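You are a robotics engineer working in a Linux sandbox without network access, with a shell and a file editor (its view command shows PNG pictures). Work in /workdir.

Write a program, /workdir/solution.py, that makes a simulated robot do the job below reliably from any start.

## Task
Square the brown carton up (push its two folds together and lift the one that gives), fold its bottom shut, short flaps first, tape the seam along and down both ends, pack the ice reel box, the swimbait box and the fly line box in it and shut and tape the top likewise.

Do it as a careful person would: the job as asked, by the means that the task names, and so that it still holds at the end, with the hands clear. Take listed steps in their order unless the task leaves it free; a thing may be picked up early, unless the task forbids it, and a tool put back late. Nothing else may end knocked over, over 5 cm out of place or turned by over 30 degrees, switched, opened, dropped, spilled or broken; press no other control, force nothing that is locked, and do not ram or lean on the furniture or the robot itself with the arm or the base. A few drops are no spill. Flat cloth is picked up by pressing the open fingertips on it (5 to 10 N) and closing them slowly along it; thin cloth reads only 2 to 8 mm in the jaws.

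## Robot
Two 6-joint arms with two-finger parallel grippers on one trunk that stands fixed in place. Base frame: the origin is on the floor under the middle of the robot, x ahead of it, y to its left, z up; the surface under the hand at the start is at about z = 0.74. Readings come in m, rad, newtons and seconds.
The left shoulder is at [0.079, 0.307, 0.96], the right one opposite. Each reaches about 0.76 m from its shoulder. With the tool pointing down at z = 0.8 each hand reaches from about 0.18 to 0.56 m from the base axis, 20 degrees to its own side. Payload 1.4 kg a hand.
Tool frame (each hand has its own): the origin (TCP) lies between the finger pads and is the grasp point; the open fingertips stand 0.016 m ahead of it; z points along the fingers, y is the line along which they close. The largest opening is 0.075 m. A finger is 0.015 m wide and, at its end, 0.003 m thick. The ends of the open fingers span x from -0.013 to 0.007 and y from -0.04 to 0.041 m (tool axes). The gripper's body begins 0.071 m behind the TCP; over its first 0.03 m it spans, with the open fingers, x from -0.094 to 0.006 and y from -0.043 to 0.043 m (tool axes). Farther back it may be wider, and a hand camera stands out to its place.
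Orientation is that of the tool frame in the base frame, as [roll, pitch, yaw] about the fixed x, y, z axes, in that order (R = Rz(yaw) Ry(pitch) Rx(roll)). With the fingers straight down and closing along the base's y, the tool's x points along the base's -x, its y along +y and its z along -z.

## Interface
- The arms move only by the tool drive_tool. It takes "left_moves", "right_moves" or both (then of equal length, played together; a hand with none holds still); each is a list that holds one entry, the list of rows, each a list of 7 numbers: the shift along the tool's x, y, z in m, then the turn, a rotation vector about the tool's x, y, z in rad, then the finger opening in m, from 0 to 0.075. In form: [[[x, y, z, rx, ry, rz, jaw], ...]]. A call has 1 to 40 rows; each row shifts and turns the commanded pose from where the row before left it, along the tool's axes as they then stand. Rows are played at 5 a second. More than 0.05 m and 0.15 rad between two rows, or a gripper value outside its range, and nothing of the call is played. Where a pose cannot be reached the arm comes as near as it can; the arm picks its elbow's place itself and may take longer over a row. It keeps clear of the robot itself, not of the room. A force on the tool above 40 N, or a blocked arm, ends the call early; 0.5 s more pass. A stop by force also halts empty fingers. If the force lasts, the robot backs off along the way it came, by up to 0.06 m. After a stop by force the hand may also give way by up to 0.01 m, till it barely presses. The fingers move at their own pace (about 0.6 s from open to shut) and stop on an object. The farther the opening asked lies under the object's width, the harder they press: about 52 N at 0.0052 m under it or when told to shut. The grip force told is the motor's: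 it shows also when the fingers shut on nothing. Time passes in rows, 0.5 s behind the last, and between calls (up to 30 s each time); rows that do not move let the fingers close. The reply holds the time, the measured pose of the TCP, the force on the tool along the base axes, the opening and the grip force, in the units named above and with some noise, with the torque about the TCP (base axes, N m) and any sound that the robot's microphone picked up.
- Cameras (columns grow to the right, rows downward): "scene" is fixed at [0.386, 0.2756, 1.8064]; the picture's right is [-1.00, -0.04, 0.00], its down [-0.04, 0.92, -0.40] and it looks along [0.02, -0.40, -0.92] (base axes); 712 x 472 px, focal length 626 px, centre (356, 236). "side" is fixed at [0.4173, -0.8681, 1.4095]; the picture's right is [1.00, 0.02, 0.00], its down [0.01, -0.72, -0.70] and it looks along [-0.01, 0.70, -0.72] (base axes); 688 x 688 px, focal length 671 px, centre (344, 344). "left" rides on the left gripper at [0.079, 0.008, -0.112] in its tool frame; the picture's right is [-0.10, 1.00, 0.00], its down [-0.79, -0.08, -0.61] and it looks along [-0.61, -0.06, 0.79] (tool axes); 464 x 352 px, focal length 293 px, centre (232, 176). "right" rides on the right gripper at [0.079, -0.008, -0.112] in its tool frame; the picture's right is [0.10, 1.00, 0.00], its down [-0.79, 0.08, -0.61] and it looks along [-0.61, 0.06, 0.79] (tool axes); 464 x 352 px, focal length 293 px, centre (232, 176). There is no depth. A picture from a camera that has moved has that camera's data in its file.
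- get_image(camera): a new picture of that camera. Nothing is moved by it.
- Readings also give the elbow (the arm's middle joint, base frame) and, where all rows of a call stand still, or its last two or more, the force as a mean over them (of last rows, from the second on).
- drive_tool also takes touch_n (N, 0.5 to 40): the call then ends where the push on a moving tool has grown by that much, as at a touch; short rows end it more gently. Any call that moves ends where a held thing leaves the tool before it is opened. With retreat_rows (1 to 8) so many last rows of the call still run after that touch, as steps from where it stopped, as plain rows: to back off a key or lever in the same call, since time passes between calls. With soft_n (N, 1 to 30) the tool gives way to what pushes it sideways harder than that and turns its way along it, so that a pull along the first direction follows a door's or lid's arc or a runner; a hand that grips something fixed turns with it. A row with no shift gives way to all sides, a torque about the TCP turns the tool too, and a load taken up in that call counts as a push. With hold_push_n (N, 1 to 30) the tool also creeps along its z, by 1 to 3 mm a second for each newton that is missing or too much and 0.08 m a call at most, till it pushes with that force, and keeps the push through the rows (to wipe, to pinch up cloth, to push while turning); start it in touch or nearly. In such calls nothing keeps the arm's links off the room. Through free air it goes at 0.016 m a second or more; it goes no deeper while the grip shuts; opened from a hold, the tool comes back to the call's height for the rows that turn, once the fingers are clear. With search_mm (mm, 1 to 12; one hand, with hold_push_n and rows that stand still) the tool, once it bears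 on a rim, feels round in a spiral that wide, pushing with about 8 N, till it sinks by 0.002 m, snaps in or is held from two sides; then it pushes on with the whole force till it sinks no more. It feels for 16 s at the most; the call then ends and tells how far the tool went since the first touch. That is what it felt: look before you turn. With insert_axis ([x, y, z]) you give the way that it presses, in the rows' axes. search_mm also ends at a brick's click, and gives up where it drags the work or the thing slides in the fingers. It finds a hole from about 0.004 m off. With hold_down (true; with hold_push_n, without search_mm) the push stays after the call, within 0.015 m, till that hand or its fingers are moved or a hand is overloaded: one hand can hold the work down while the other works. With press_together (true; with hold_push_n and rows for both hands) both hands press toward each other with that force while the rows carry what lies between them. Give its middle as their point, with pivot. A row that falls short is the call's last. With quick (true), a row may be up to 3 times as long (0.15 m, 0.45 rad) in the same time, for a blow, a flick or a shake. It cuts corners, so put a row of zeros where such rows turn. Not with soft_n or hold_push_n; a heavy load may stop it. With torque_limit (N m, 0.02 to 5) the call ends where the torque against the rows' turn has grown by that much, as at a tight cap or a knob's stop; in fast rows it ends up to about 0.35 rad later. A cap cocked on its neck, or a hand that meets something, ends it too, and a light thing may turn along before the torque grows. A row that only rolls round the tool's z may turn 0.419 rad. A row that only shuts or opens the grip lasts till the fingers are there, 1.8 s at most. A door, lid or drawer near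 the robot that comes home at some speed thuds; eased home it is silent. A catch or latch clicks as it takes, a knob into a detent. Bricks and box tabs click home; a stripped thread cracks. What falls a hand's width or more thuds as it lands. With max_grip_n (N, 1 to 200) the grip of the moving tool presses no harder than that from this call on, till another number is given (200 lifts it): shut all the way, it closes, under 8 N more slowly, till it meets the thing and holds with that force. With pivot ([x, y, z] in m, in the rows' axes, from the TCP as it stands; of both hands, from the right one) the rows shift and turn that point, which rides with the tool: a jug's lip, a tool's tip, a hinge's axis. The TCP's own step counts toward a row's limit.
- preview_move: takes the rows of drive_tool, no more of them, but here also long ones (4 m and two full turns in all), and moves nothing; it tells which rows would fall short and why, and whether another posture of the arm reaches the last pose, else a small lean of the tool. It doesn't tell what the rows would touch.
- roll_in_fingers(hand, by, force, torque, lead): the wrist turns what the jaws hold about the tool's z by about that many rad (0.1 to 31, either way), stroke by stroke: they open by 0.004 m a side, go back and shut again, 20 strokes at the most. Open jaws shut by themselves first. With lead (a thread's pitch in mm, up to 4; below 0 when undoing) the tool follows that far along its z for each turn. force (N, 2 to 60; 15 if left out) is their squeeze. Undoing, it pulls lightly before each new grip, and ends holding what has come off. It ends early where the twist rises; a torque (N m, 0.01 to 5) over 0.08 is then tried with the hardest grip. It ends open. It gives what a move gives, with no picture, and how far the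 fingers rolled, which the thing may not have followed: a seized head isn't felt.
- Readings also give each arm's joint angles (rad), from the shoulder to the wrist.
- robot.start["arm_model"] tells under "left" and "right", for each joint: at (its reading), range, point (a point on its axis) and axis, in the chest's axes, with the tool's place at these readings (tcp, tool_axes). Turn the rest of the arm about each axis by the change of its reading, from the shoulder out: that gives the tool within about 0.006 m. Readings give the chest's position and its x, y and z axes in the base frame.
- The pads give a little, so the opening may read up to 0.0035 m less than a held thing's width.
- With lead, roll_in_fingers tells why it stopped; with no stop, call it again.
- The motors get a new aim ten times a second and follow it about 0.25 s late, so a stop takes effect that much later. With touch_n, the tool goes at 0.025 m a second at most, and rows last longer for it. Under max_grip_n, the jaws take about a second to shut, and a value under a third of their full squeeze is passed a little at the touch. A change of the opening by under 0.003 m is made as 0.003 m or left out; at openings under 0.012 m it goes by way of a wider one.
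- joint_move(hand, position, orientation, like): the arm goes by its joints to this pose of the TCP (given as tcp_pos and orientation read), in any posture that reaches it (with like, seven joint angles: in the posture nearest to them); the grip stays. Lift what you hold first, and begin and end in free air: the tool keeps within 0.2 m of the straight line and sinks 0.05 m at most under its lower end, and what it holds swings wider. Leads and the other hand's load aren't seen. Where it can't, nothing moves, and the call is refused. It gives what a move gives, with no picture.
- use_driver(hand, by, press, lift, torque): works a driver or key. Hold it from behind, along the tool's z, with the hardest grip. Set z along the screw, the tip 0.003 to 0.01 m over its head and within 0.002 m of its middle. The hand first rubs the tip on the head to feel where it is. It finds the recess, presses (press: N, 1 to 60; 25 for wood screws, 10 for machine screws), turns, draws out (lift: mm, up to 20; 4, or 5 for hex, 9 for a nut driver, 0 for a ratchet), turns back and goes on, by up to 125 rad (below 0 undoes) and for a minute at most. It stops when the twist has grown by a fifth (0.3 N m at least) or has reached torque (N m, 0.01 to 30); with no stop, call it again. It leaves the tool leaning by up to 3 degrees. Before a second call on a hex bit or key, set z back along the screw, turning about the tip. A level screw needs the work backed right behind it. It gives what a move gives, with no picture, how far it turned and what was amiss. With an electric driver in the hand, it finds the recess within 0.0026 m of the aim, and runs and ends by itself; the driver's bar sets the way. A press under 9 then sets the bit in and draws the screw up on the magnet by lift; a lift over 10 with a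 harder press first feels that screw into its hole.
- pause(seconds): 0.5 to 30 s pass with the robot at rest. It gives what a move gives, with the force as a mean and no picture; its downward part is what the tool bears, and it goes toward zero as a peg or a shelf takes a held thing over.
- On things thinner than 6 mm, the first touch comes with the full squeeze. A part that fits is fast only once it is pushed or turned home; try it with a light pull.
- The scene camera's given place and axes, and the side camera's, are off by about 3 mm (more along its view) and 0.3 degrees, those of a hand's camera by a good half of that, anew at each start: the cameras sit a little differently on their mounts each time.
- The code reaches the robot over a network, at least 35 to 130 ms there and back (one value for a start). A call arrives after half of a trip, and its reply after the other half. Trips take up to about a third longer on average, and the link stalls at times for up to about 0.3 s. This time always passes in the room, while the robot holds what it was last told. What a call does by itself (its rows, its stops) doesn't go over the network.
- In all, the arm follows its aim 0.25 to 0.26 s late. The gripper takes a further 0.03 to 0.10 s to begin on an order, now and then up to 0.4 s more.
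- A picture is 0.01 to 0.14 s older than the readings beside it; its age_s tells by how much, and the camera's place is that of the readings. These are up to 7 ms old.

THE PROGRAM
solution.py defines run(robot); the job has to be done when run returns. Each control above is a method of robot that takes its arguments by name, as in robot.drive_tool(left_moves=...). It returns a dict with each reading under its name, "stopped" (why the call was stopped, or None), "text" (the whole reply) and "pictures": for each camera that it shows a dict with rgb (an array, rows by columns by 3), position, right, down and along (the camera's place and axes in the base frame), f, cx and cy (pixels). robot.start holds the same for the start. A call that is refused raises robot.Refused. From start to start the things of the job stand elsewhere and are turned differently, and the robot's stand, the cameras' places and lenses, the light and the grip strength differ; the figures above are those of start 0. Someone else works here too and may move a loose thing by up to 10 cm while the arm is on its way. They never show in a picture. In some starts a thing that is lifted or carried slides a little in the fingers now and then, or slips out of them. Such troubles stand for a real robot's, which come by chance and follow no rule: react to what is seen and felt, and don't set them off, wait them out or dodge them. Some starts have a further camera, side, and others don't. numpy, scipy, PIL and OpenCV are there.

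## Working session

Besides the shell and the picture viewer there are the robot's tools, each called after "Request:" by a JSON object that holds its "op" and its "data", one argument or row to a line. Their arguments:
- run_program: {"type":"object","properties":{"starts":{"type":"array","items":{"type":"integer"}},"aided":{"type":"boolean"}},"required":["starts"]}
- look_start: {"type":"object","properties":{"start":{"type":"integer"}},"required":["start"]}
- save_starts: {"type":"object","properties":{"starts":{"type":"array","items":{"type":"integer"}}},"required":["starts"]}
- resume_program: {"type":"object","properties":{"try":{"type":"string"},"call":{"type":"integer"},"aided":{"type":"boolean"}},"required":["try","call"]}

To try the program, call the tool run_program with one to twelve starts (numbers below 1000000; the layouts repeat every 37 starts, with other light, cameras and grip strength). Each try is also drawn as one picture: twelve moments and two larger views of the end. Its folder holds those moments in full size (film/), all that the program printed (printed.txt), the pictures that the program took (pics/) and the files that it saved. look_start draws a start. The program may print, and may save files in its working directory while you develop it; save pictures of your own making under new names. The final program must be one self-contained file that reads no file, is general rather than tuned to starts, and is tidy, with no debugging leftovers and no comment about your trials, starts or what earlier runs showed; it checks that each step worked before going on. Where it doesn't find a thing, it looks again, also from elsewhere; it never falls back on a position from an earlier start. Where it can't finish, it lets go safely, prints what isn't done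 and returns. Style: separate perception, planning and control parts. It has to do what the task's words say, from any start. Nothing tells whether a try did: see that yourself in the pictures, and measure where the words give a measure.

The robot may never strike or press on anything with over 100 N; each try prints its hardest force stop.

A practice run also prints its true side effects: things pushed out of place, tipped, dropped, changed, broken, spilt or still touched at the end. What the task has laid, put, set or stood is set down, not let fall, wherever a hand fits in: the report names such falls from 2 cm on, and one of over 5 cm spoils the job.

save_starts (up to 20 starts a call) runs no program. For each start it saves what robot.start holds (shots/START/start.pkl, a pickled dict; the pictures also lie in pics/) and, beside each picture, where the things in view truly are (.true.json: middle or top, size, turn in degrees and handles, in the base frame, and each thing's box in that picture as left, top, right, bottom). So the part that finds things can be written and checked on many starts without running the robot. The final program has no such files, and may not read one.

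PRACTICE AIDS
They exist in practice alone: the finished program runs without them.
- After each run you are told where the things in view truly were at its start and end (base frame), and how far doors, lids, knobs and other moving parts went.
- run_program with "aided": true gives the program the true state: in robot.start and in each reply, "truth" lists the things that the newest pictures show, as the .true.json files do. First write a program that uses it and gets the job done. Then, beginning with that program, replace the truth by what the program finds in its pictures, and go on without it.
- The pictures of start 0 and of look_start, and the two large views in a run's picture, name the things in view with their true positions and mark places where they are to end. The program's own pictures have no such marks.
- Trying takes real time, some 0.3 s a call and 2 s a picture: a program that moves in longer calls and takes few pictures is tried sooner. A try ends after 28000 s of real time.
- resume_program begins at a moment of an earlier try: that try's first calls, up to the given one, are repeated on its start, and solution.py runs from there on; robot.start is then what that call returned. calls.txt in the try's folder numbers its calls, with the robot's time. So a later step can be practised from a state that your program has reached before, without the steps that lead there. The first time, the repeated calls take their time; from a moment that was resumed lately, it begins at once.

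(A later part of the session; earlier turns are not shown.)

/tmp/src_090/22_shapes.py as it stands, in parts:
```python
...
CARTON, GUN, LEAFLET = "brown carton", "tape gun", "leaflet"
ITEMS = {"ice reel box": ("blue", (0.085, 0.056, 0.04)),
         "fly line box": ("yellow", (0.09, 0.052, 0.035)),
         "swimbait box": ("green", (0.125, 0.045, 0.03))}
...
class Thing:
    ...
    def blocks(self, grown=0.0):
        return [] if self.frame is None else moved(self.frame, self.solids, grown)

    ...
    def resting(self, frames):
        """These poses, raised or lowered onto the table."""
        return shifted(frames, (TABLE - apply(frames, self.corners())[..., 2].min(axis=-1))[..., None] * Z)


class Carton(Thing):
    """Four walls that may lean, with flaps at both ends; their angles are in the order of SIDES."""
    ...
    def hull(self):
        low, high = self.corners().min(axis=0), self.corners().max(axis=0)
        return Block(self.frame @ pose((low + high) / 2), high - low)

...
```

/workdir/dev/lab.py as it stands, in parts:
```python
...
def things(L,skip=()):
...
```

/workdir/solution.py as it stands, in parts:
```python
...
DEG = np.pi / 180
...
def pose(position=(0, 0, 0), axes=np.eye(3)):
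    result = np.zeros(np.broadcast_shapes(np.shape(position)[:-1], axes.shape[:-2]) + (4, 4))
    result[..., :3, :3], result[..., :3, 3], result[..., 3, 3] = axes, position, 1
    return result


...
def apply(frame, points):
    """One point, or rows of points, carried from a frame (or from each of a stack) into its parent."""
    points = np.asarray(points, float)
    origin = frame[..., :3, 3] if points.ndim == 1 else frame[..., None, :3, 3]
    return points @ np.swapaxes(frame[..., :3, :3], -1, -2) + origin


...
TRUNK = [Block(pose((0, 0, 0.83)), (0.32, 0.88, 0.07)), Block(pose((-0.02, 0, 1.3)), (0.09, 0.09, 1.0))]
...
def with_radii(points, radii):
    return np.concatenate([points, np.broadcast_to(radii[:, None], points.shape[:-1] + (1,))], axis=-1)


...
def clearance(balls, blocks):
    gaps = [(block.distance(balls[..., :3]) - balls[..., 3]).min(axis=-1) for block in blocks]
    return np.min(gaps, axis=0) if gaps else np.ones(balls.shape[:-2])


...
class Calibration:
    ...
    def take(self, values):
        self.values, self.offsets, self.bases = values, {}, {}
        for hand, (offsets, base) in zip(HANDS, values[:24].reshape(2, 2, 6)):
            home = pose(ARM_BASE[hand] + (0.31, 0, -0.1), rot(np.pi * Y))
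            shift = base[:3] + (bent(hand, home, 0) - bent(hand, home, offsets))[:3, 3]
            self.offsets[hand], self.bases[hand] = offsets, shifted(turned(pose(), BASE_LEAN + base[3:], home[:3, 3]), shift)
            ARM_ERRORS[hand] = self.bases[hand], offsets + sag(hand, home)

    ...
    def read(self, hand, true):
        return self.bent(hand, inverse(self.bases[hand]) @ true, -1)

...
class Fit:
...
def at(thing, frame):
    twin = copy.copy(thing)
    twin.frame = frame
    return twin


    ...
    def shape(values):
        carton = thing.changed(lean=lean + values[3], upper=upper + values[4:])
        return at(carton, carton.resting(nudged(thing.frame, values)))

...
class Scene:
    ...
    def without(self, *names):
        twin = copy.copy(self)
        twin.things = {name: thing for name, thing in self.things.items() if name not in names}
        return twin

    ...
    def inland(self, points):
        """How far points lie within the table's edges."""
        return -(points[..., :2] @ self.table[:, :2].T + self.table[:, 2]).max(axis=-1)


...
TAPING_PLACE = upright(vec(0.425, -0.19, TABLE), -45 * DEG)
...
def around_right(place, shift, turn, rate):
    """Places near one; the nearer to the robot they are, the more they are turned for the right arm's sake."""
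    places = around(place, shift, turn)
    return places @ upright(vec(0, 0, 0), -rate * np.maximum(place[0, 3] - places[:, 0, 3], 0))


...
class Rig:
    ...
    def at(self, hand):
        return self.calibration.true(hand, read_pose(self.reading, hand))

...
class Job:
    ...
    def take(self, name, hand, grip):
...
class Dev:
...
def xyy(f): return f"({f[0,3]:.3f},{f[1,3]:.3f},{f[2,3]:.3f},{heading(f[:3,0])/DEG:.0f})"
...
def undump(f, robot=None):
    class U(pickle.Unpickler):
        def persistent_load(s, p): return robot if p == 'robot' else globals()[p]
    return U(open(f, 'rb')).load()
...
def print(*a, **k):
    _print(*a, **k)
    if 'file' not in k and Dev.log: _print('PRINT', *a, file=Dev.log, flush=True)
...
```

```bash
cd /workdir; grep "FOUND\|CAL" runs/092_start50/log.txt | cut -c1-200; cat > /tmp/a.py <<'E'
exec(open('/workdir/solution.py').read()); Dev.log=open('/dev/null','w')
for r in ('092_start50/state_4','090_start13/state_4'):
    job=undump(f'runs/{r}.pkl')[0]; job.rig.calibration.take(job.rig.calibration.values)
    sc=job.scene; print({n:xyy(t.frame) for n,t in sc.things.items()})
    print([ (y, np.round(np.arange(0,1,.01)[sc.inland(np.column_stack([np.arange(0,1,.01),np.full(100,y)]))>0][[0,-1]],2)) for y in (-.3,-.2,-.1,0,.1)])
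    places=around_right(TAPING_PLACE, 0.06, 10 * DEG, 4); c=Carton(0); frames=c.resting(places)
    rim = apply(frames, at(c, pose()).hull().rim(0, 0.03)); s=sc.without(*ITEMS)
    cl=clearance(with_radii(rim, np.zeros(rim.shape[1])), s.blocks(CARTON) + TRUNK); sup=s.inland(rim).min(axis=1)
    print(cl.max(), (cl>.025).sum(), sup[cl>.025].max(initial=-1))
E
python3 /tmp/a.py; sed -n '/^def leaflet/,/^$/p' src/22_shapes.py
```

```text
[31 62s] CAL 1035 1358 [array([ 0.2,  0.3, -0.2,  1.3, -1.3, -1.9]), array([ 0.2, -0.5, -0.3, -1.3, -2.3, -0.7])] err[-2.7 -2.1 -0.2] -0.5d lean-88.0 up[0. 0. 0. 0.]  w2 b 0 -0 0 0 t 0? -0 0 0 @0.276,
[31 62s] FOUND leaflet (0.542,-0.220,0.740,-2) no truth
[31 62s] FOUND tape gun (0.360,-0.551,0.769,10) err[-4.  -4.6  0. ] -0.1d tilt0 
[31 62s] FOUND ice reel box (0.211,0.129,0.760,13) err[-1.8 -1.   0. ] -0.3d tilt0 
[31 62s] FOUND fly line box (0.430,0.229,0.757,144) err[-2.6  0.3  0.5] -0.4d tilt0 
[31 62s] FOUND swimbait box (0.315,0.163,0.755,105) err[-1.9 -0.9  0. ] -0.2d tilt0 
{'brown carton': '(0.386,-0.070,0.818,-102)', 'leaflet': '(0.542,-0.220,0.740,-2)', 'tape gun': '(0.363,-0.549,0.769,12)', 'ice reel box': '(0.466,0.353,0.760,76)', 'fly line box': '(0.430,0.228,0.757,144)', 'swimbait box': '(0.341,0.325,0.755,-133)'}
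[(-0.3, array([0.16, 0.81])), (-0.2, array([0.16, 0.82])), (-0.1, array([0.16, 0.83])), (0, array([0.16, 0.83])), (0.1, array([0.16, 0.83]))]
0.051614662860598105 60 0.11127044680761641
{'brown carton': '(0.388,-0.061,0.818,-102)', 'leaflet': '(0.543,-0.213,0.740,-1)', 'tape gun': '(0.362,-0.544,0.769,11)', 'ice reel box': '(0.489,0.350,0.760,-77)', 'fly line box': '(0.430,0.231,0.757,144)', 'swimbait box': '(0.341,0.331,0.755,-137)'}
[(-0.3, array([0.16, 0.81])), (-0.2, array([0.16, 0.82])), (-0.1, array([0.16, 0.82])), (0, array([0.16, 0.83])), (0.1, array([0.16, 0.83]))]
0.05289591844384901 63 0.10859920806300477
def leaflet():
    """A board that leans back from its lower edge, with a stand behind it."""
    up = swung(Z, X, 24 * DEG)
    board = Block(pose(0.1475 * up, np.column_stack([up, Y, cross(up, Y)])), (0.295, 0.42, 0.002))
    return Thing(LEAFLET, {"paper": [board]}, [board, Block(pose((0.145, 0, 0.1)), (0.11, 0.42, 0.2))])
```

```bash
cd /workdir; awk '/===== 7/{p=1} p' runs/092_start53/log.txt | cut -c1-210 | sed 's/ w[0-9]*?* b .*//' | grep -v "look_over\|inspect_load:\|approach:.*travel" | head -60
```

```text
[302 604s] ===== 7 taping the bottom real=635
[306 610s]    fit tape gun 122 144 0.85
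[306 610s] LOC tape gun (0.566,-0.545,0.769,11) ['sc', 'ri'] err[1.9 1.4 0. ] +0.8d tilt0 
[307 612s] take_gun:2923 | r[ 0.526 -0.569  0.769] e[1. 1. 8.] 0.7d F[-3. -2. 12.] g55
[308 614s]    MOVED tape gun [0.565, -0.546, 0.769] 10.0 -> [0.569, -0.546, 0.769] 11.0 0
[308 614s] fingers right 21.7mm 56.3N
[309 616s] take_gun:2931 | r[ 0.53  -0.568  0.79 ] e[-4.  3. -8.] 2.0d F[ 0. -0. -5.] g22 held[ 7. -3.  9.]
[310 618s] lay_gun:2935>travel | r[ 0.495 -0.583  0.794] e[-2.  1. -3.] 2.2d F[-3.  2. -5.] g22 held[ 5. -2.  8.] 
[311 619s] lay_gun:2936 | r[ 0.496 -0.583  0.769] e[-2. -0.  2.] 1.2d F[ 1. -1.  1.] g22 held[ 5. -2.  7.]
[312 620s] lay_gun:2938 | r[ 0.496 -0.583  0.767] e[4. 1. 6.] 1.2d F[ 2. -2. 12.] g22 f4:gun0-5
[313 623s] fingers right 54.8mm 0.0N
[314 624s] lay_gun:2941 | r[ 0.492 -0.58   0.817] e[ 1.  4. -4.] 0.9d F[-1.  1. -0.] g55
[316 624s]    fit tape gun 133 154 0.86
[316 624s] LOC tape gun (0.524,-0.545,0.769,34) ['sc', 'ri'] err[0.5 3.1 0. ] +0.5d tilt0 
[319 630s]    fit tape gun 113 134 0.84
[319 630s] LOC tape gun (0.522,-0.546,0.769,33) ['sc', 'ri'] err[-2.   1.8  0. ] -0.1d tilt0 
[320 633s] take_gun:2923 | r[ 0.495 -0.582  0.763] e[2. 3. 2.] 0.2d F[-0. -0. -0.] g55
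[321 635s] fingers right 22.0mm 56.0N
[322 636s] take_gun:2931 | r[ 0.496 -0.582  0.789] e[ -5.   0. -12.] 2.8d F[ 0.  0. -6.] g22 held[-3.  2.  0.]
[323 645s] tape:2983>travel | r[ 0.594 -0.297  1.098] e[  1.  -2. -11.] 4.2d F[-3.  1. -4.] g22 held[-7. -4.  2.] roller[159.   3.  43.] true[160.   6.  49.] 
[327 648s]    fit tape gun 62 199 0.31
PRINT trying again: the tape gun has shifted in the fingers
[328 649s] withdraw:2394 | l[ 0.481 -0.212  1.106] e[ 2.  1. -0.] 0.2d F[-2.  1. -0.] g0 | r[ 0.599 -0.298  1.102] e[  1.  -2. -10.] 3.5d F[-2.  0. -5.] g22 held[-7. -4.  2.] roller[164.   7.  46.] true[166.   
[329 655s]    ! ['heard: thud', 'stopped in row 21 (right hand): the held thing left the tool; the commanded pose is now the measured one']
[330 656s]    MOVED tape gun [0.589, -0.462, 0.788] 98.0 -> [0.497, -0.471, 0.767] 127.0 176
[330 656s] withdraw:2394 | l[ 0.481 -0.212  1.107] e[ 0. -0.  1.] 0.1d F[-1.  2. -0.] g0 | r[ 0.596 -0.498  1.029] e[0. 0. 1.] 0.1d F[ 0. -0.  0.] g0
[331 660s] clear_hands:2641>travel | l[0.266 0.442 0.958] e[ 0.  1. -2.] 0.5d F[1. 1. 1.] g0 
[332 663s] clear_hands:2641>travel | r[ 0.266 -0.438  0.958] e[ 0.  3. -2.] 0.5d F[ 1. -0. -0.] g0 
[333 663s]    fit brown carton 70 87 0.80
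[333 663s] LOC brown carton (0.446,-0.196,0.867,-40) ['sc'] err[-4.  -6.1  1. ] -1.5d lean-1.7 up[90. 88. 48. 44.] (stale)
[335 663s]    fit brown carton 128 147 0.87
[335 663s]    fit brown carton 128 147 0.87
[336 668s] inspect_flaps:2539>travel | r[ 0.419 -0.305  1.084] e[ 0. -1. -2.] 0.3d F[ 0. -1. -0.] g0 
[338 672s] inspect_flaps:2539>travel | l[0.371 0.078 0.988] e[ 0.  2. -0.] 0.6d F[-1. -1.  1.] g0 
[340 672s]    fit brown carton 281 385 0.73
[340 672s]    fit brown carton 281 385 0.73
[340 672s] LOC brown carton (0.445,-0.192,0.867,-39) ['ri', 'le', 'sc'] err[-5.6 -1.9  1. ] -0.6d lean-2.5 up[90. 88. 48. 46.] 
[340 672s] FLAPS (0.445,-0.192,0.867,-39) err[-5.6 -1.8  1. ] -0.6d lean-2.4 up[90. 88. 48. 46.] 
[340 672s]    find tape gun 22 66 0.33 1
[341 676s] search:2472>travel | l[0.264 0.441 0.955] e[-2.  0. -5.] 0.6d F[1. 1. 0.] g0 
[342 677s] search:2472>travel | l[0.267 0.441 0.96 ] e[ 0. -0.  0.] 0.5d F[-0. -1. -0.] g0 
[343 682s] search:2472>travel | r[ 0.267 -0.44   0.961] e[0. 1. 1.] 0.6d F[1. 0. 0.] g0 
[344 682s]    find tape gun 21 67 0.31 1
[346 685s]    find tape gun 39 55 0.71 2
[346 685s] FOUND tape gun (0.476,-0.493,0.791,133) err[-20.6 -21.6  24.1] +6.2d tilt176 
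[346 685s]    fit ice reel box 14 22 0.64
[346 685s] LOC ice reel box (0.439,0.299,0.760,137) ['sc'] err[-1.7 -0.6  0. ] -0.2d tilt0 
[346 685s]    fit fly line box 0 0 0.00
[346 685s] LOC fly line box (0.568,0.236,0.757,76) ['sc'] err[-3.2 -3.9  0.5] +0.1d tilt0 
[346 685s]    fit swimbait box 3 10 0.30
[346 685s] LOC swimbait box (0.508,0.375,0.755,162) ['sc'] err[-8.8  1.3  0. ] -0.9d tilt0 
[349 691s]    fit tape gun 42 229 0.18
[349 691s]    find tape gun 35 102 0.34 2
[349 691s]    find tape gun 12 52 0.23 2
[350 695s] search:2472>travel | r[ 0.269 -0.44   0.962] e[3. 1. 2.] 0.4d F[ 1. -0. -0.] g0 
[351 695s]    find tape gun 22 112 0.20 2
[353 698s]    find tape gun 42 168 0.25 3
[356 704s]    find tape gun 19 77 0.25 4
[358 710s]    find tape gun 19 77 0.25 5
[360 714s]    find tape gun 21 178 0.12 6
```

```bash
cd /workdir; wc -l src/*; cat src/70_job.py
```

```text
   124 src/10_geometry.py
    91 src/20_arm.py
   205 src/22_shapes.py
   118 src/25_clearance.py
   205 src/30_vision.py
   322 src/32_finding.py
   151 src/40_scene.py
    80 src/42_plan_looks.py
   119 src/43_plan_flat.py
   186 src/44_plan_flaps.py
   112 src/45_plan_carry.py
   182 src/46_plan_items.py
    74 src/47_plan_gun.py
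   132 src/48_plan_tape.py
   121 src/49_plan_places.py
   183 src/60_rig.py
   187 src/62_lookout.py
   488 src/70_job.py
  3080 total
# ----------------------------------------------------------------------------------------------
# Control: the job, step by step
# ----------------------------------------------------------------------------------------------

class Job:
    def __init__(self, robot):
        self.scene = Scene()
        self.rig = Rig(robot, self.scene)
        self.lookout = Lookout(self.rig)
        self.squaring_place = self.squaring_worth = self.gun_home = self.taken_from = None
        self.gun_taken, self.taped, self.packed = False, False, {}

    def steps(self):
        return [("finding the things", self.survey),
                ("making room", self.make_room),
                ("laying the carton straight", self.lay_straight),
                ("squaring the carton up", self.square_up),
                ("standing the carton bottom up", self.stand_up),
                ("folding the bottom's short flaps", self.shut_shorts),
                ("folding the bottom's long flaps", self.shut_longs),
                ("taping the bottom", self.seal),
                ("turning the carton over", self.turn_over),
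                *[("packing the " + name, functools.partial(self.pack, name)) for name in PACKING],
                ("folding the top's short flaps", self.shut_shorts),
                ("folding the top's long flaps", self.shut_longs),
                ("taping the top", self.seal),
                ("putting the tape gun back", self.return_gun)]

    def achieve(self, done, act, attempts=4):
        """Act until a check is passed; after a mishap, back out and take stock before going on."""
        for attempt in range(attempts):
            try:
                if done():
                    return
                act()
            except Mishap as mishap:
                print("trying again:", mishap)
                self.recover(closely=attempt > 0 or not isinstance(mishap, Moved))
        if not done():
            raise Stuck("too many attempts have failed")

    def clear_hands(self):
        """Back out of the work, lay down what is held and draw the arms back."""
        rig = self.rig
        for attempt in range(4):
            with contextlib.suppress(Mishap):
                rig.withdraw()
                if attempt % 2:
                    rig.rest(*set(HANDS) - set(rig.held))
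                for hand, (name, _) in list(rig.held.items()):
                    if name == GUN:
                        self.lay_gun(self.taken_from)
                    else:
                        self.set_down(hand, self.taken_from)
                return rig.rest(*HANDS)
        if rig.held:
            raise Stuck("a hand cannot lay down what it holds")

    def recover(self, closely):
        self.clear_hands()
        views, fallen = self.lookout.views(), self.rig.fallen
        with contextlib.suppress(Mishap):
            self.lookout.relocate_carton(views, closely)
            for name in [GUN, *ITEMS]:
                if name in fallen and name in ITEMS and self.lookout.sees_inside("left", name):
                    self.note_packed(name)
                elif name in fallen:
                    self.lookout.find_anew(name, views)
                elif name in self.scene.things:
                    self.lookout.locate(name, views)

    def approach(self, name, goals, opening=None):
        """Bring hands to poses near a thing and look again. Gives the small shift that the new look asks for."""
        before = self.scene.things[name].frame
        for hand, goal in goals.items():
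            self.rig.travel(hand, goal, opening[hand] if isinstance(opening, dict) else opening)
        now = self.lookout.locate(name, self.lookout.views(*goals)).frame
        distance, angle = gap(before, now)
        if distance > 0.015 or angle > 6 * DEG:
            raise Moved(f"the {name} is not where it was")
        return now @ inverse(before)

    def survey(self):
        self.lookout.survey()
        self.gun_home = self.scene.things[GUN].frame

    # Boxes

    def take(self, name, hand, grip):
        rig, box = self.rig, self.scene.things[name]
        tool = self.approach(name, {hand: shifted(box.frame @ grip, HOVER * Z)}, OPEN) @ box.frame @ grip
        rig.follow({hand: [shifted(tool, 0.03 * Z), tool]}, 0.08)
        rig.set_fingers(hand, 0, force=12, rows=6)
        if abs(rig.gap(hand) - width_in(box, grip) + 0.002) > 0.006:
            rig.set_fingers(hand, OPEN)
            raise Mishap(f"the grip has missed the {name}")
        self.taken_from = rig.hold(hand, name, grip, tool)
        rig.follow({hand: [shifted(tool, 0.025 * Z)]}, 0.08)

    def transfer(self, name, goals):
        try:
            hand, grip, goal = plan_transfer(self.scene, name, goals)
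        except Mishap:
            return self.pull(name)
        self.take(name, hand, grip)
        self.set_down(hand, goal)

    def set_down(self, hand, goal):
        rig, (name, grip) = self.rig, self.rig.held[hand]
        rig.travel(hand, shifted(goal @ grip, 0.025 * Z))
        rig.follow({hand: [shifted(goal @ grip, -0.001 * Z)]}, 0.05)
        rig.release(hand)
        rig.set_fingers(hand, OPEN)
        self.scene.put(at(self.scene.things[name], goal))
        rig.follow({hand: [shifted(goal @ grip, HOVER * Z)]})
        self.lookout.locate(name, self.lookout.views(hand))

    def pull(self, name):
        stroke, way = plan_pull(self.scene, name)
        self.rig.play(stroke.moved(self.approach(name, {stroke.hand: stroke.tools[0]}, 0)), speed=0.05)
        thing = self.scene.things[name]
        self.scene.put(at(thing, shifted(thing.frame, way)))
        self.lookout.inspect(name, [stroke.hand])

    def make_room(self):
        self.squaring_place, self.squaring_worth = plan_squaring_place(self.scene.without(*ITEMS))
        self.clear_way(0.012)

    def clear_way(self, leeway=0.025):
        """Set aside any box that lies where the carton is to go; someone may have moved one there."""
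        views = self.lookout.views()
        for name in [GUN, *ITEMS]:
            self.lookout.locate(name, views)
        self.park(lambda name: intrusion(self.scene.things[name], needed_room(self.scene, self.squaring_place)) < leeway)

    def park(self, lies_well):
        """Take the boxes that fail a test to where they are out of the way and in easy reach."""
        scene, needed = self.scene, needed_room(self.scene, self.squaring_place)
        for name in sorted(ITEMS, key=lambda name: -scene.things[name].frame[1, 3]):
            self.achieve(lambda: lies_well(name), lambda: self.transfer(name, parking_spots(scene, name, needed)))

    # The flat carton

    def lay_straight(self):
        def lies_straight():
            place, enough = self.scene.carton.place(), min(0.15, 0.7 * self.squaring_worth)
            distance, angle = gap(place, self.squaring_place)
            return (distance < 0.012 and angle < 3 * DEG or squaring_worths(self.scene, place[None])[0] > enough
                    and stand_up_worth(self.scene, place) > enough)

        self.achieve(lies_straight, lambda: self.slide(lying(self.squaring_place, FLAT)), attempts=7)

    def slide(self, goal):
        strokes, reached = plan_slide(self.scene, goal)
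        shift = self.approach(CARTON, {stroke.hand: stroke.tools[0] for stroke in strokes}, 0)
        self.rig.play(*[stroke.moved(shift) for stroke in strokes], speed=0.06)
        self.scene.put(at(self.scene.carton, shift @ reached))
        self.lookout.locate(CARTON, self.lookout.views(*HANDS))

    def square_up(self):
        self.clear_way()
        self.achieve(lambda: abs(self.scene.carton.lean) < 20 * DEG, self.square, attempts=5)

    def square(self):
        if self.scene.carton.is_flat():
            self.lay_straight()
        rig, carton = self.rig, self.scene.carton
        squaring = Squaring(carton.place(), carton.lean + SHUT)
        self.approach(CARTON, squaring.beside(0.035), {"left": 0, "right": OPEN})
        squaring.place = self.scene.carton.place()
        rig.follow({hand: [squaring.beside(0.015)[hand], tool] for hand, tool in squaring.beside(-0.006).items()}, 0.05)
        squaring.levels = {hand: np.clip(apply(rig.at(hand), point)[2] - TABLE, -0.006, 0.004)
                           for hand, point in (("left", TIP), ("right", PAD_EDGE))}
        rig.play(*squaring.lift(), speed=0.05)
        rig.follow({"right": [squaring.steady()]}, 0.04)
        rig.follow({"left": [squaring.prop(0.014, 0.01), squaring.prop(0.13, 0.13)]})
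        rig.follow({"right": squaring.overbend()}, 0.04)
        rig.pause(8)
        rig.follow({"right": squaring.release()}, 0.06)
        squared, *others = opening_stages(squaring.place)
        self.scene.put(squared)
        self.lookout.inspect(CARTON, HANDS, *others)

    # Moving the carton

    def stand_up(self):
        self.clear_way()
        self.achieve(lambda: self.scene.carton.stands(), lambda: self.tip(taping_places(self.scene)), attempts=6)

    def turn_over(self):
        self.clear_way()
        with contextlib.suppress(Stuck):
            self.park(functools.partial(is_handy, self.scene))
        self.scene.put(self.scene.carton.other_end())
        self.taped = False
        self.achieve(lambda: self.scene.carton.stands(), lambda: self.tip(packing_places(self.scene)), attempts=8)

    def tip(self, places):
        """Take the carton a quarter turn nearer to standing at one of these places, or to where that can be done."""
        scene = self.scene
        if scene.carton.frame[2, 2] < -0.7:
            self.squeeze_carry(*self.plan_at(rolling_places(scene), plan_lay_down, 0.025, 8 * DEG))
        elif planned_worth(plan_stand_up, scene, places) > 2 * LEAST:
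            self.pinch_carry(*plan_stand_up(scene, places)[1:])
        elif scene.carton.lower.min() > FOLDED:
            self.bring_to(lying_places(scene), 0.01, 4 * DEG)
        else:
            self.squeeze_carry(*plan_lay_down(scene)[1:])

    def clasp(self, clasp, shift):
        self.rig.follow({clasp.hand: shift @ clasp.tools}, 0.06)
        self.rig.set_fingers(clasp.hand, clasp.shut, clasp.force, rows=5)
        if self.rig.gap(clasp.hand) < BOARD / 3:
            raise Mishap("the grip has missed the flap")

    def unclasp(self, clasp):
        self.rig.set_fingers(clasp.hand, min(max(clasp.opening, self.rig.gap(clasp.hand) + 0.02), OPEN), rows=3)

    def pinch_carry(self, hand, grip, hover, way):
        rig, carton = self.rig, self.scene.carton
        rig.make_way(hand, way @ grip)
        clasp = Clasp(hand, [carton.frame @ hover, carton.frame @ grip])
        self.clasp(clasp, self.approach(CARTON, {hand: clasp.tools[0]}, clasp.opening))
        rig.follow({hand: way[:-1] @ grip}, 0.08, 0.45)
        rig.follow({hand: way[-1:] @ grip}, 0.04)
        self.unclasp(clasp)
        self.scene.put(at(carton, way[-1]))
        rig.follow({hand: [way[-1] @ hover]})
        self.lookout.inspect(CARTON)

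    def bring_to(self, places, distance=0.018, angle=6 * DEG):
        """Slide the standing carton to one of the first of these poses: by a free flap, or else by two walls."""
        scene, goals = self.scene, self.scene.carton.resting(places[:12])

        def is_there():
            scene.put(scene.carton.like(goals[0]))
            distances, angles = gap(scene.carton.frame, goals)
            return np.any((distances < distance) & (angles < angle))

        def slide():
            try:
                plan = plan_pinch(scene, goals)[1:]
            except Mishap:
                return self.slide(goals[0])
            self.pinch_carry(*plan)

        with contextlib.suppress(Stuck):
            self.achieve(is_there, slide, attempts=3)

    def plan_at(self, places, planner, *tolerances):
        """Plan work on the carton at the first of some places; if the arms are cramped there, at the best of the others."""
        self.bring_to(places, *tolerances)
        if planned_worth(planner, self.scene) < 2.5 * LEAST:
            self.bring_to(best_place(self.scene, places, planner)[None], 0.008, 3 * DEG)
        return planner(self.scene)[1:]

    def squeeze_carry(self, strokes, goal):
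        shift = self.approach(CARTON, {stroke.hand: stroke.tools[0] for stroke in strokes}, OPEN)
        self.rig.play(*[stroke.moved(shift) for stroke in strokes], speed=0.05, spin=0.3)
        unmoved = self.scene.carton
        self.scene.put(at(unmoved, shift @ goal))
        self.lookout.inspect(CARTON, HANDS, unmoved)

    # Flaps

    def shut_shorts(self):
        self.achieve(lambda: not self.raised(SHORTS, CREASED), lambda: self.shut_short(self.raised(SHORTS, CREASED)[0]),
                     attempts=8)

    def shut_longs(self):
        self.achieve(lambda: not self.raised(LONGS, BENT), lambda: self.shut_long(self.raised(LONGS, BENT)[0]), attempts=7)

    def raised(self, flaps, angle):
        """Those of the upper flaps that are folded by less than this angle."""
        return [index for index in flaps if self.scene.carton.upper[index] < angle]

    def shut_short(self, index):
        def is_square():
            return abs(self.scene.carton.lean) < 4 * DEG + 0.2 * self.scene.carton.upper[:2].max()

        self.achieve(is_square, self.tuck)
        if self.raised([index], FOLDED):
            self.fold(index)
        if not self.raised([index], FOLDED):
            self.crease(index)

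    def shut_long(self, index):
        """A long flap that does not go down has jammed on the short ones, which are then creased once more."""
        self.fold(index)
        if len(self.raised(LONGS, BENT)) == 2:
            for short in SHORTS:
                self.shut_short(short)

    def tuck(self):
        rig, (clasps, ways) = self.rig, self.plan_at(taping_places(self.scene), plan_tuck)
        shift = self.approach(CARTON, {clasp.hand: clasp.tools[0] for clasp in clasps}, PINCH_OPENING)
        for clasp in clasps:
            self.clasp(clasp, shift)
        rig.follow({hand: shift @ way[:-3] for hand, way in ways.items()}, 0.04, 0.3)
        rig.pause(4)
        rig.follow({hand: shift @ way[-3:-1] for hand, way in ways.items()}, 0.04, 0.3)
        for clasp in clasps:
            self.unclasp(clasp)
        rig.follow({hand: shift @ way[-1:] for hand, way in ways.items()}, 0.06)
        self.scene.put(self.scene.carton.changed(lean=0.3 * self.scene.carton.lean))
        self.lookout.inspect_flaps(clasps[0].hand, [0], SPRINGS_TO * TUCK)

    def fold(self, index):
        strokes, comes, leaves = self.plan_at(taping_places(self.scene), functools.partial(plan_fold, index=index))
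        shift, back = self.approach(CARTON, comes, 0), int(SPRINGS_TO * len(strokes[0].tools))
        self.rig.play(*[stroke.moved(shift) for stroke in strokes], speed=0.04, spin=0.4)
        self.rig.pause(4)
        self.rig.follow({stroke.hand: shift @ [*stroke.tools[:back - 1:-1], leaves[stroke.hand]] for stroke in strokes}, 0.06)
        self.lookout.inspect_flaps(strokes[0].hand, [index], SPRINGS_TO * BENDS[index])

    def crease(self, index):
        """Folded card springs back, so a short flap is pinched far down against its wall for a while."""
        clasp, = self.plan_at(taping_places(self.scene), functools.partial(plan_straddle, index=index))
        shift = self.approach(CARTON, {clasp.hand: clasp.tools[0]}, clasp.opening)
        self.clasp(clasp, shift)
        self.rig.pause(9)
        self.unclasp(clasp)
        self.rig.follow({clasp.hand: shift @ clasp.tools[::-1]}, 0.08)
        self.lookout.inspect_flaps(clasp.hand, [index], SHUT)

    # The tape gun

    def take_gun(self, grip):
        rig, gun = self.rig, self.scene.things[GUN]
        tool = self.approach(GUN, {"right": shifted(gun.frame @ grip, GUN_HOVER * Z)}, GUN_OPENING) @ gun.frame @ grip
        rig.follow({"right": [shifted(tool, 0.03 * Z), tool]}, 0.08, still=1)
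        rig.set_fingers("right", 0, rows=5)
        if abs(rig.gap("right") - width_in(gun, grip)) > 0.004:
            rig.set_fingers("right", GUN_OPENING)
            raise Mishap("the grip has missed the " + GUN)
        self.taken_from = rig.hold("right", GUN, grip, tool)
        if not self.gun_taken:
            self.gun_home, self.gun_taken = self.taken_from, True
        rig.follow({"right": [tool, shifted(tool, 0.03 * Z)]}, 0.06)

    def lay_gun(self, goal):
        rig, tool = self.rig, goal @ self.rig.held["right"][1]
        rig.travel("right", shifted(tool, 0.03 * Z))
        rig.follow({"right": [tool]}, 0.04)
        rig.release("right")
        rig.follow({"right": [tool]}, 0.04)
        rig.set_fingers("right", GUN_OPENING)
        self.scene.put(at(self.scene.things[GUN], goal))
        rig.follow({"right": [shifted(tool, GUN_HOVER * Z)]})
        if goal[2, 2] > 0.99:
            self.lookout.locate(GUN, self.lookout.views("right"))

    def shift_gun(self, goals):
        """Lay the gun down at one of these poses; one that has fallen is first drawn into reach and righted."""
        fallen_over = quarters_over(self.scene.things[GUN].frame) != 0
        try:
            grip, goal = plan_gun_shift(self.scene, righting_poses(self.scene) if fallen_over else goals)
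        except NoWay:
            return self.pull(GUN)
        self.take_gun(grip)
        self.lay_gun(goal)
        if fallen_over:
            self.rig.rest("right")
            self.lookout.find_anew(GUN, [self.lookout.look_over("right", *goal[:2, 3])] + self.lookout.views())

    def fetch_gun(self, grip):
        """The grip for taping is mostly out of reach, so the gun is first laid down turned."""
        scene = self.scene
        self.achieve(lambda: gun_worth(scene, scene.things[GUN].frame, grip)[0] > 2 * LEAST,
                     lambda: self.shift_gun(gun_stands(scene, self.gun_home, grip)), attempts=7)
        self.take_gun(grip)

    def return_gun(self):
        def is_home():
            distance, angle = gap(self.scene.things[GUN].frame, self.gun_home)
            return distance < 0.03 and angle < 18 * DEG and GUN not in self.rig.fallen

        self.achieve(is_home, lambda: self.shift_gun(gun_spots(self.scene, around(self.gun_home, 0.016, 12 * DEG), 0.003)[::5]),
                     attempts=7)
        self.rig.rest(*HANDS)

    # Taping

    def seal(self):
        self.achieve(lambda: self.taped and self.lookout.inspect_tape(), self.tape, attempts=9)

    def tape(self):
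        self.shut_longs()
        rig, (taping,) = self.rig, self.plan_at(taping_places(self.scene), plan_taping)
        self.fetch_gun(taping.grip)
        rig.travel("right", shifted(taping.stroke("start").tools[0], 0.04 * Z))
        taping = Taping(self.scene, [self.lookout.inspect_load("right", from_aside=True)])
        rig.follow({"right": taping.stroke("start").tools[:1]}, 0.06)
        self.begin_strip(taping)
        self.end_strip(taping)
        self.taped = True
        self.lay_gun(self.taken_from)

    def roll_on(self, *strokes, **manner):
        """Lay tape, which must be heard to come off the roll before it is heard to part. Gives how often it rips."""
        self.rig.heard.clear()
        self.rig.play(*strokes, **manner)
        sounds = [sound for sound in self.rig.heard if sound in ("rip", "snap")]
        if sounds[:1] != ["rip"]:
            raise Mishap("the tape has parted" if sounds else "the tape has not taken hold")
        return sounds.count("rip")

    def begin_strip(self, taping):
        """The left hand shuts the long flaps and holds them till the tape is up one end and over the corner."""
        rig = self.rig
        self.approach(CARTON, {"left": taping.pressed(0, [OVER_FLAPS], [0]).tools[0]}, OPEN)
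        for opening, height, push in ((OPEN, 0.04, 0), (0.06, 0.028, 5), (0.04, 0.013, 10), (HOLD_OPENING, 0, HOLD_PUSHES[0])):
            rig.openings["left"] = opening
            rig.play(taping.pressed(0, [height], [push]), speed=0.04, still=1)
        if taping.left_over_top(0, rig.at("left")) > 0.01:
            raise Mishap("the long flaps do not shut")
        self.scene.put(self.scene.carton.folded(range(4), SHUT))
        if self.lookout.read_flaps(self.lookout.views("left"), LONGS) < 60 * DEG:
            raise Mishap("a long flap has slipped past the fingers")
        leaving = taping.pressed(0, [0, OVER_FLAPS], [0, 0])
        self.roll_on(taping.stroke("start"), speed=0.035, still=2)
        self.lookout.glance(CARTON, self.lookout.views("left"))
        self.roll_on(taping.stroke("corner"), speed=0.035)
        rig.play(leaving, speed=0.08)
        self.lookout.glance(CARTON, self.lookout.views("left"))
        rig.rest("left")

    def end_strip(self, taping):
        rig = self.rig
        self.roll_on(taping.stroke("seam"), speed=0.04)
        rig.travel("left", taping.pressed(1, [OVER_TOP], [0]).tools[0], HOLD_OPENING)
        self.lookout.glance(CARTON, self.lookout.views("left"))
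        rig.play(taping.pressed(1, [0, 0], [0, HOLD_PUSHES[1]]), speed=0.05)
        if self.roll_on(*taping.backed("end"), speed=0.03) < 2:
            rig.play(*taping.backed("again"), speed=0.03)
        rig.play(*taping.backed("cut"), speed=0.03, spin=0.25)
        rig.play(taping.pressed(1, [0, OVER_TOP], [0, 0]), speed=0.08)
        rig.rest("left")

    # Packing

    def pack(self, name):
        self.achieve(lambda: name in self.packed, lambda: self.put_in(name), attempts=6)

    def put_in(self, name):
        rig, scene = self.rig, self.scene
        level = FLOOR + (max(self.packed.values()) if len(self.packed) == 2 else 0)
        try:
            hand, grip, way = self.plan_at(packing_places(scene), functools.partial(plan_packing, name=name, level=level),
                                           0.025, 10 * DEG)
        except NoWay:
            return self.transfer(name, packing_stands(scene, name, level))
        self.take(name, hand, grip)
        self.approach(CARTON, {hand: way[0] @ grip})
        grip = self.lookout.inspect_load(hand)
        tools = plan_packing(scene, name, level, (hand, grip))[3] @ grip
        rig.travel(hand, tools[0])
        try:
            rig.follow({hand: tools[1:3]}, 0.06)
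            if rig.follow({hand: tools[3:]}, 0.03, touch_n=10) and rig.at(hand)[2, 3] > tools[-1, 2, 3] + 0.008:
                raise Mishap("the hand has caught on the carton")
            rig.release(hand)
            rig.set_fingers(hand, rig.gap(hand) + 0.008)
        finally:
            rig.follow({hand: [tool for tool in tools[::-1] if tool[2, 3] > rig.at(hand)[2, 3]] or tools[:1]}, 0.08)
        if not self.lookout.sees_inside(hand, name):
            rig.fallen.add(name)
            raise Mishap(f"the {name} is not in the carton")
        self.note_packed(name)

    def note_packed(self, name):
        box = self.scene.things.pop(name)
        self.rig.fallen.discard(name)
        self.packed[name] = 2 * box.solids[0].half[np.abs(box.frame[2, :3]).argmax()]


def run(robot):
    job = Job(robot)
    steps = job.steps()
    for index, (_, step) in enumerate(steps):
        try:
            step()
        except (Stuck, Mishap) as trouble:
            print(f"Giving up: {trouble}. Not done:", ", ".join(name for name, _ in steps[index:]) + ".")
            with contextlib.suppress(Stuck):
                job.clear_hands()
            return
    print("The carton is packed and taped shut.")
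```

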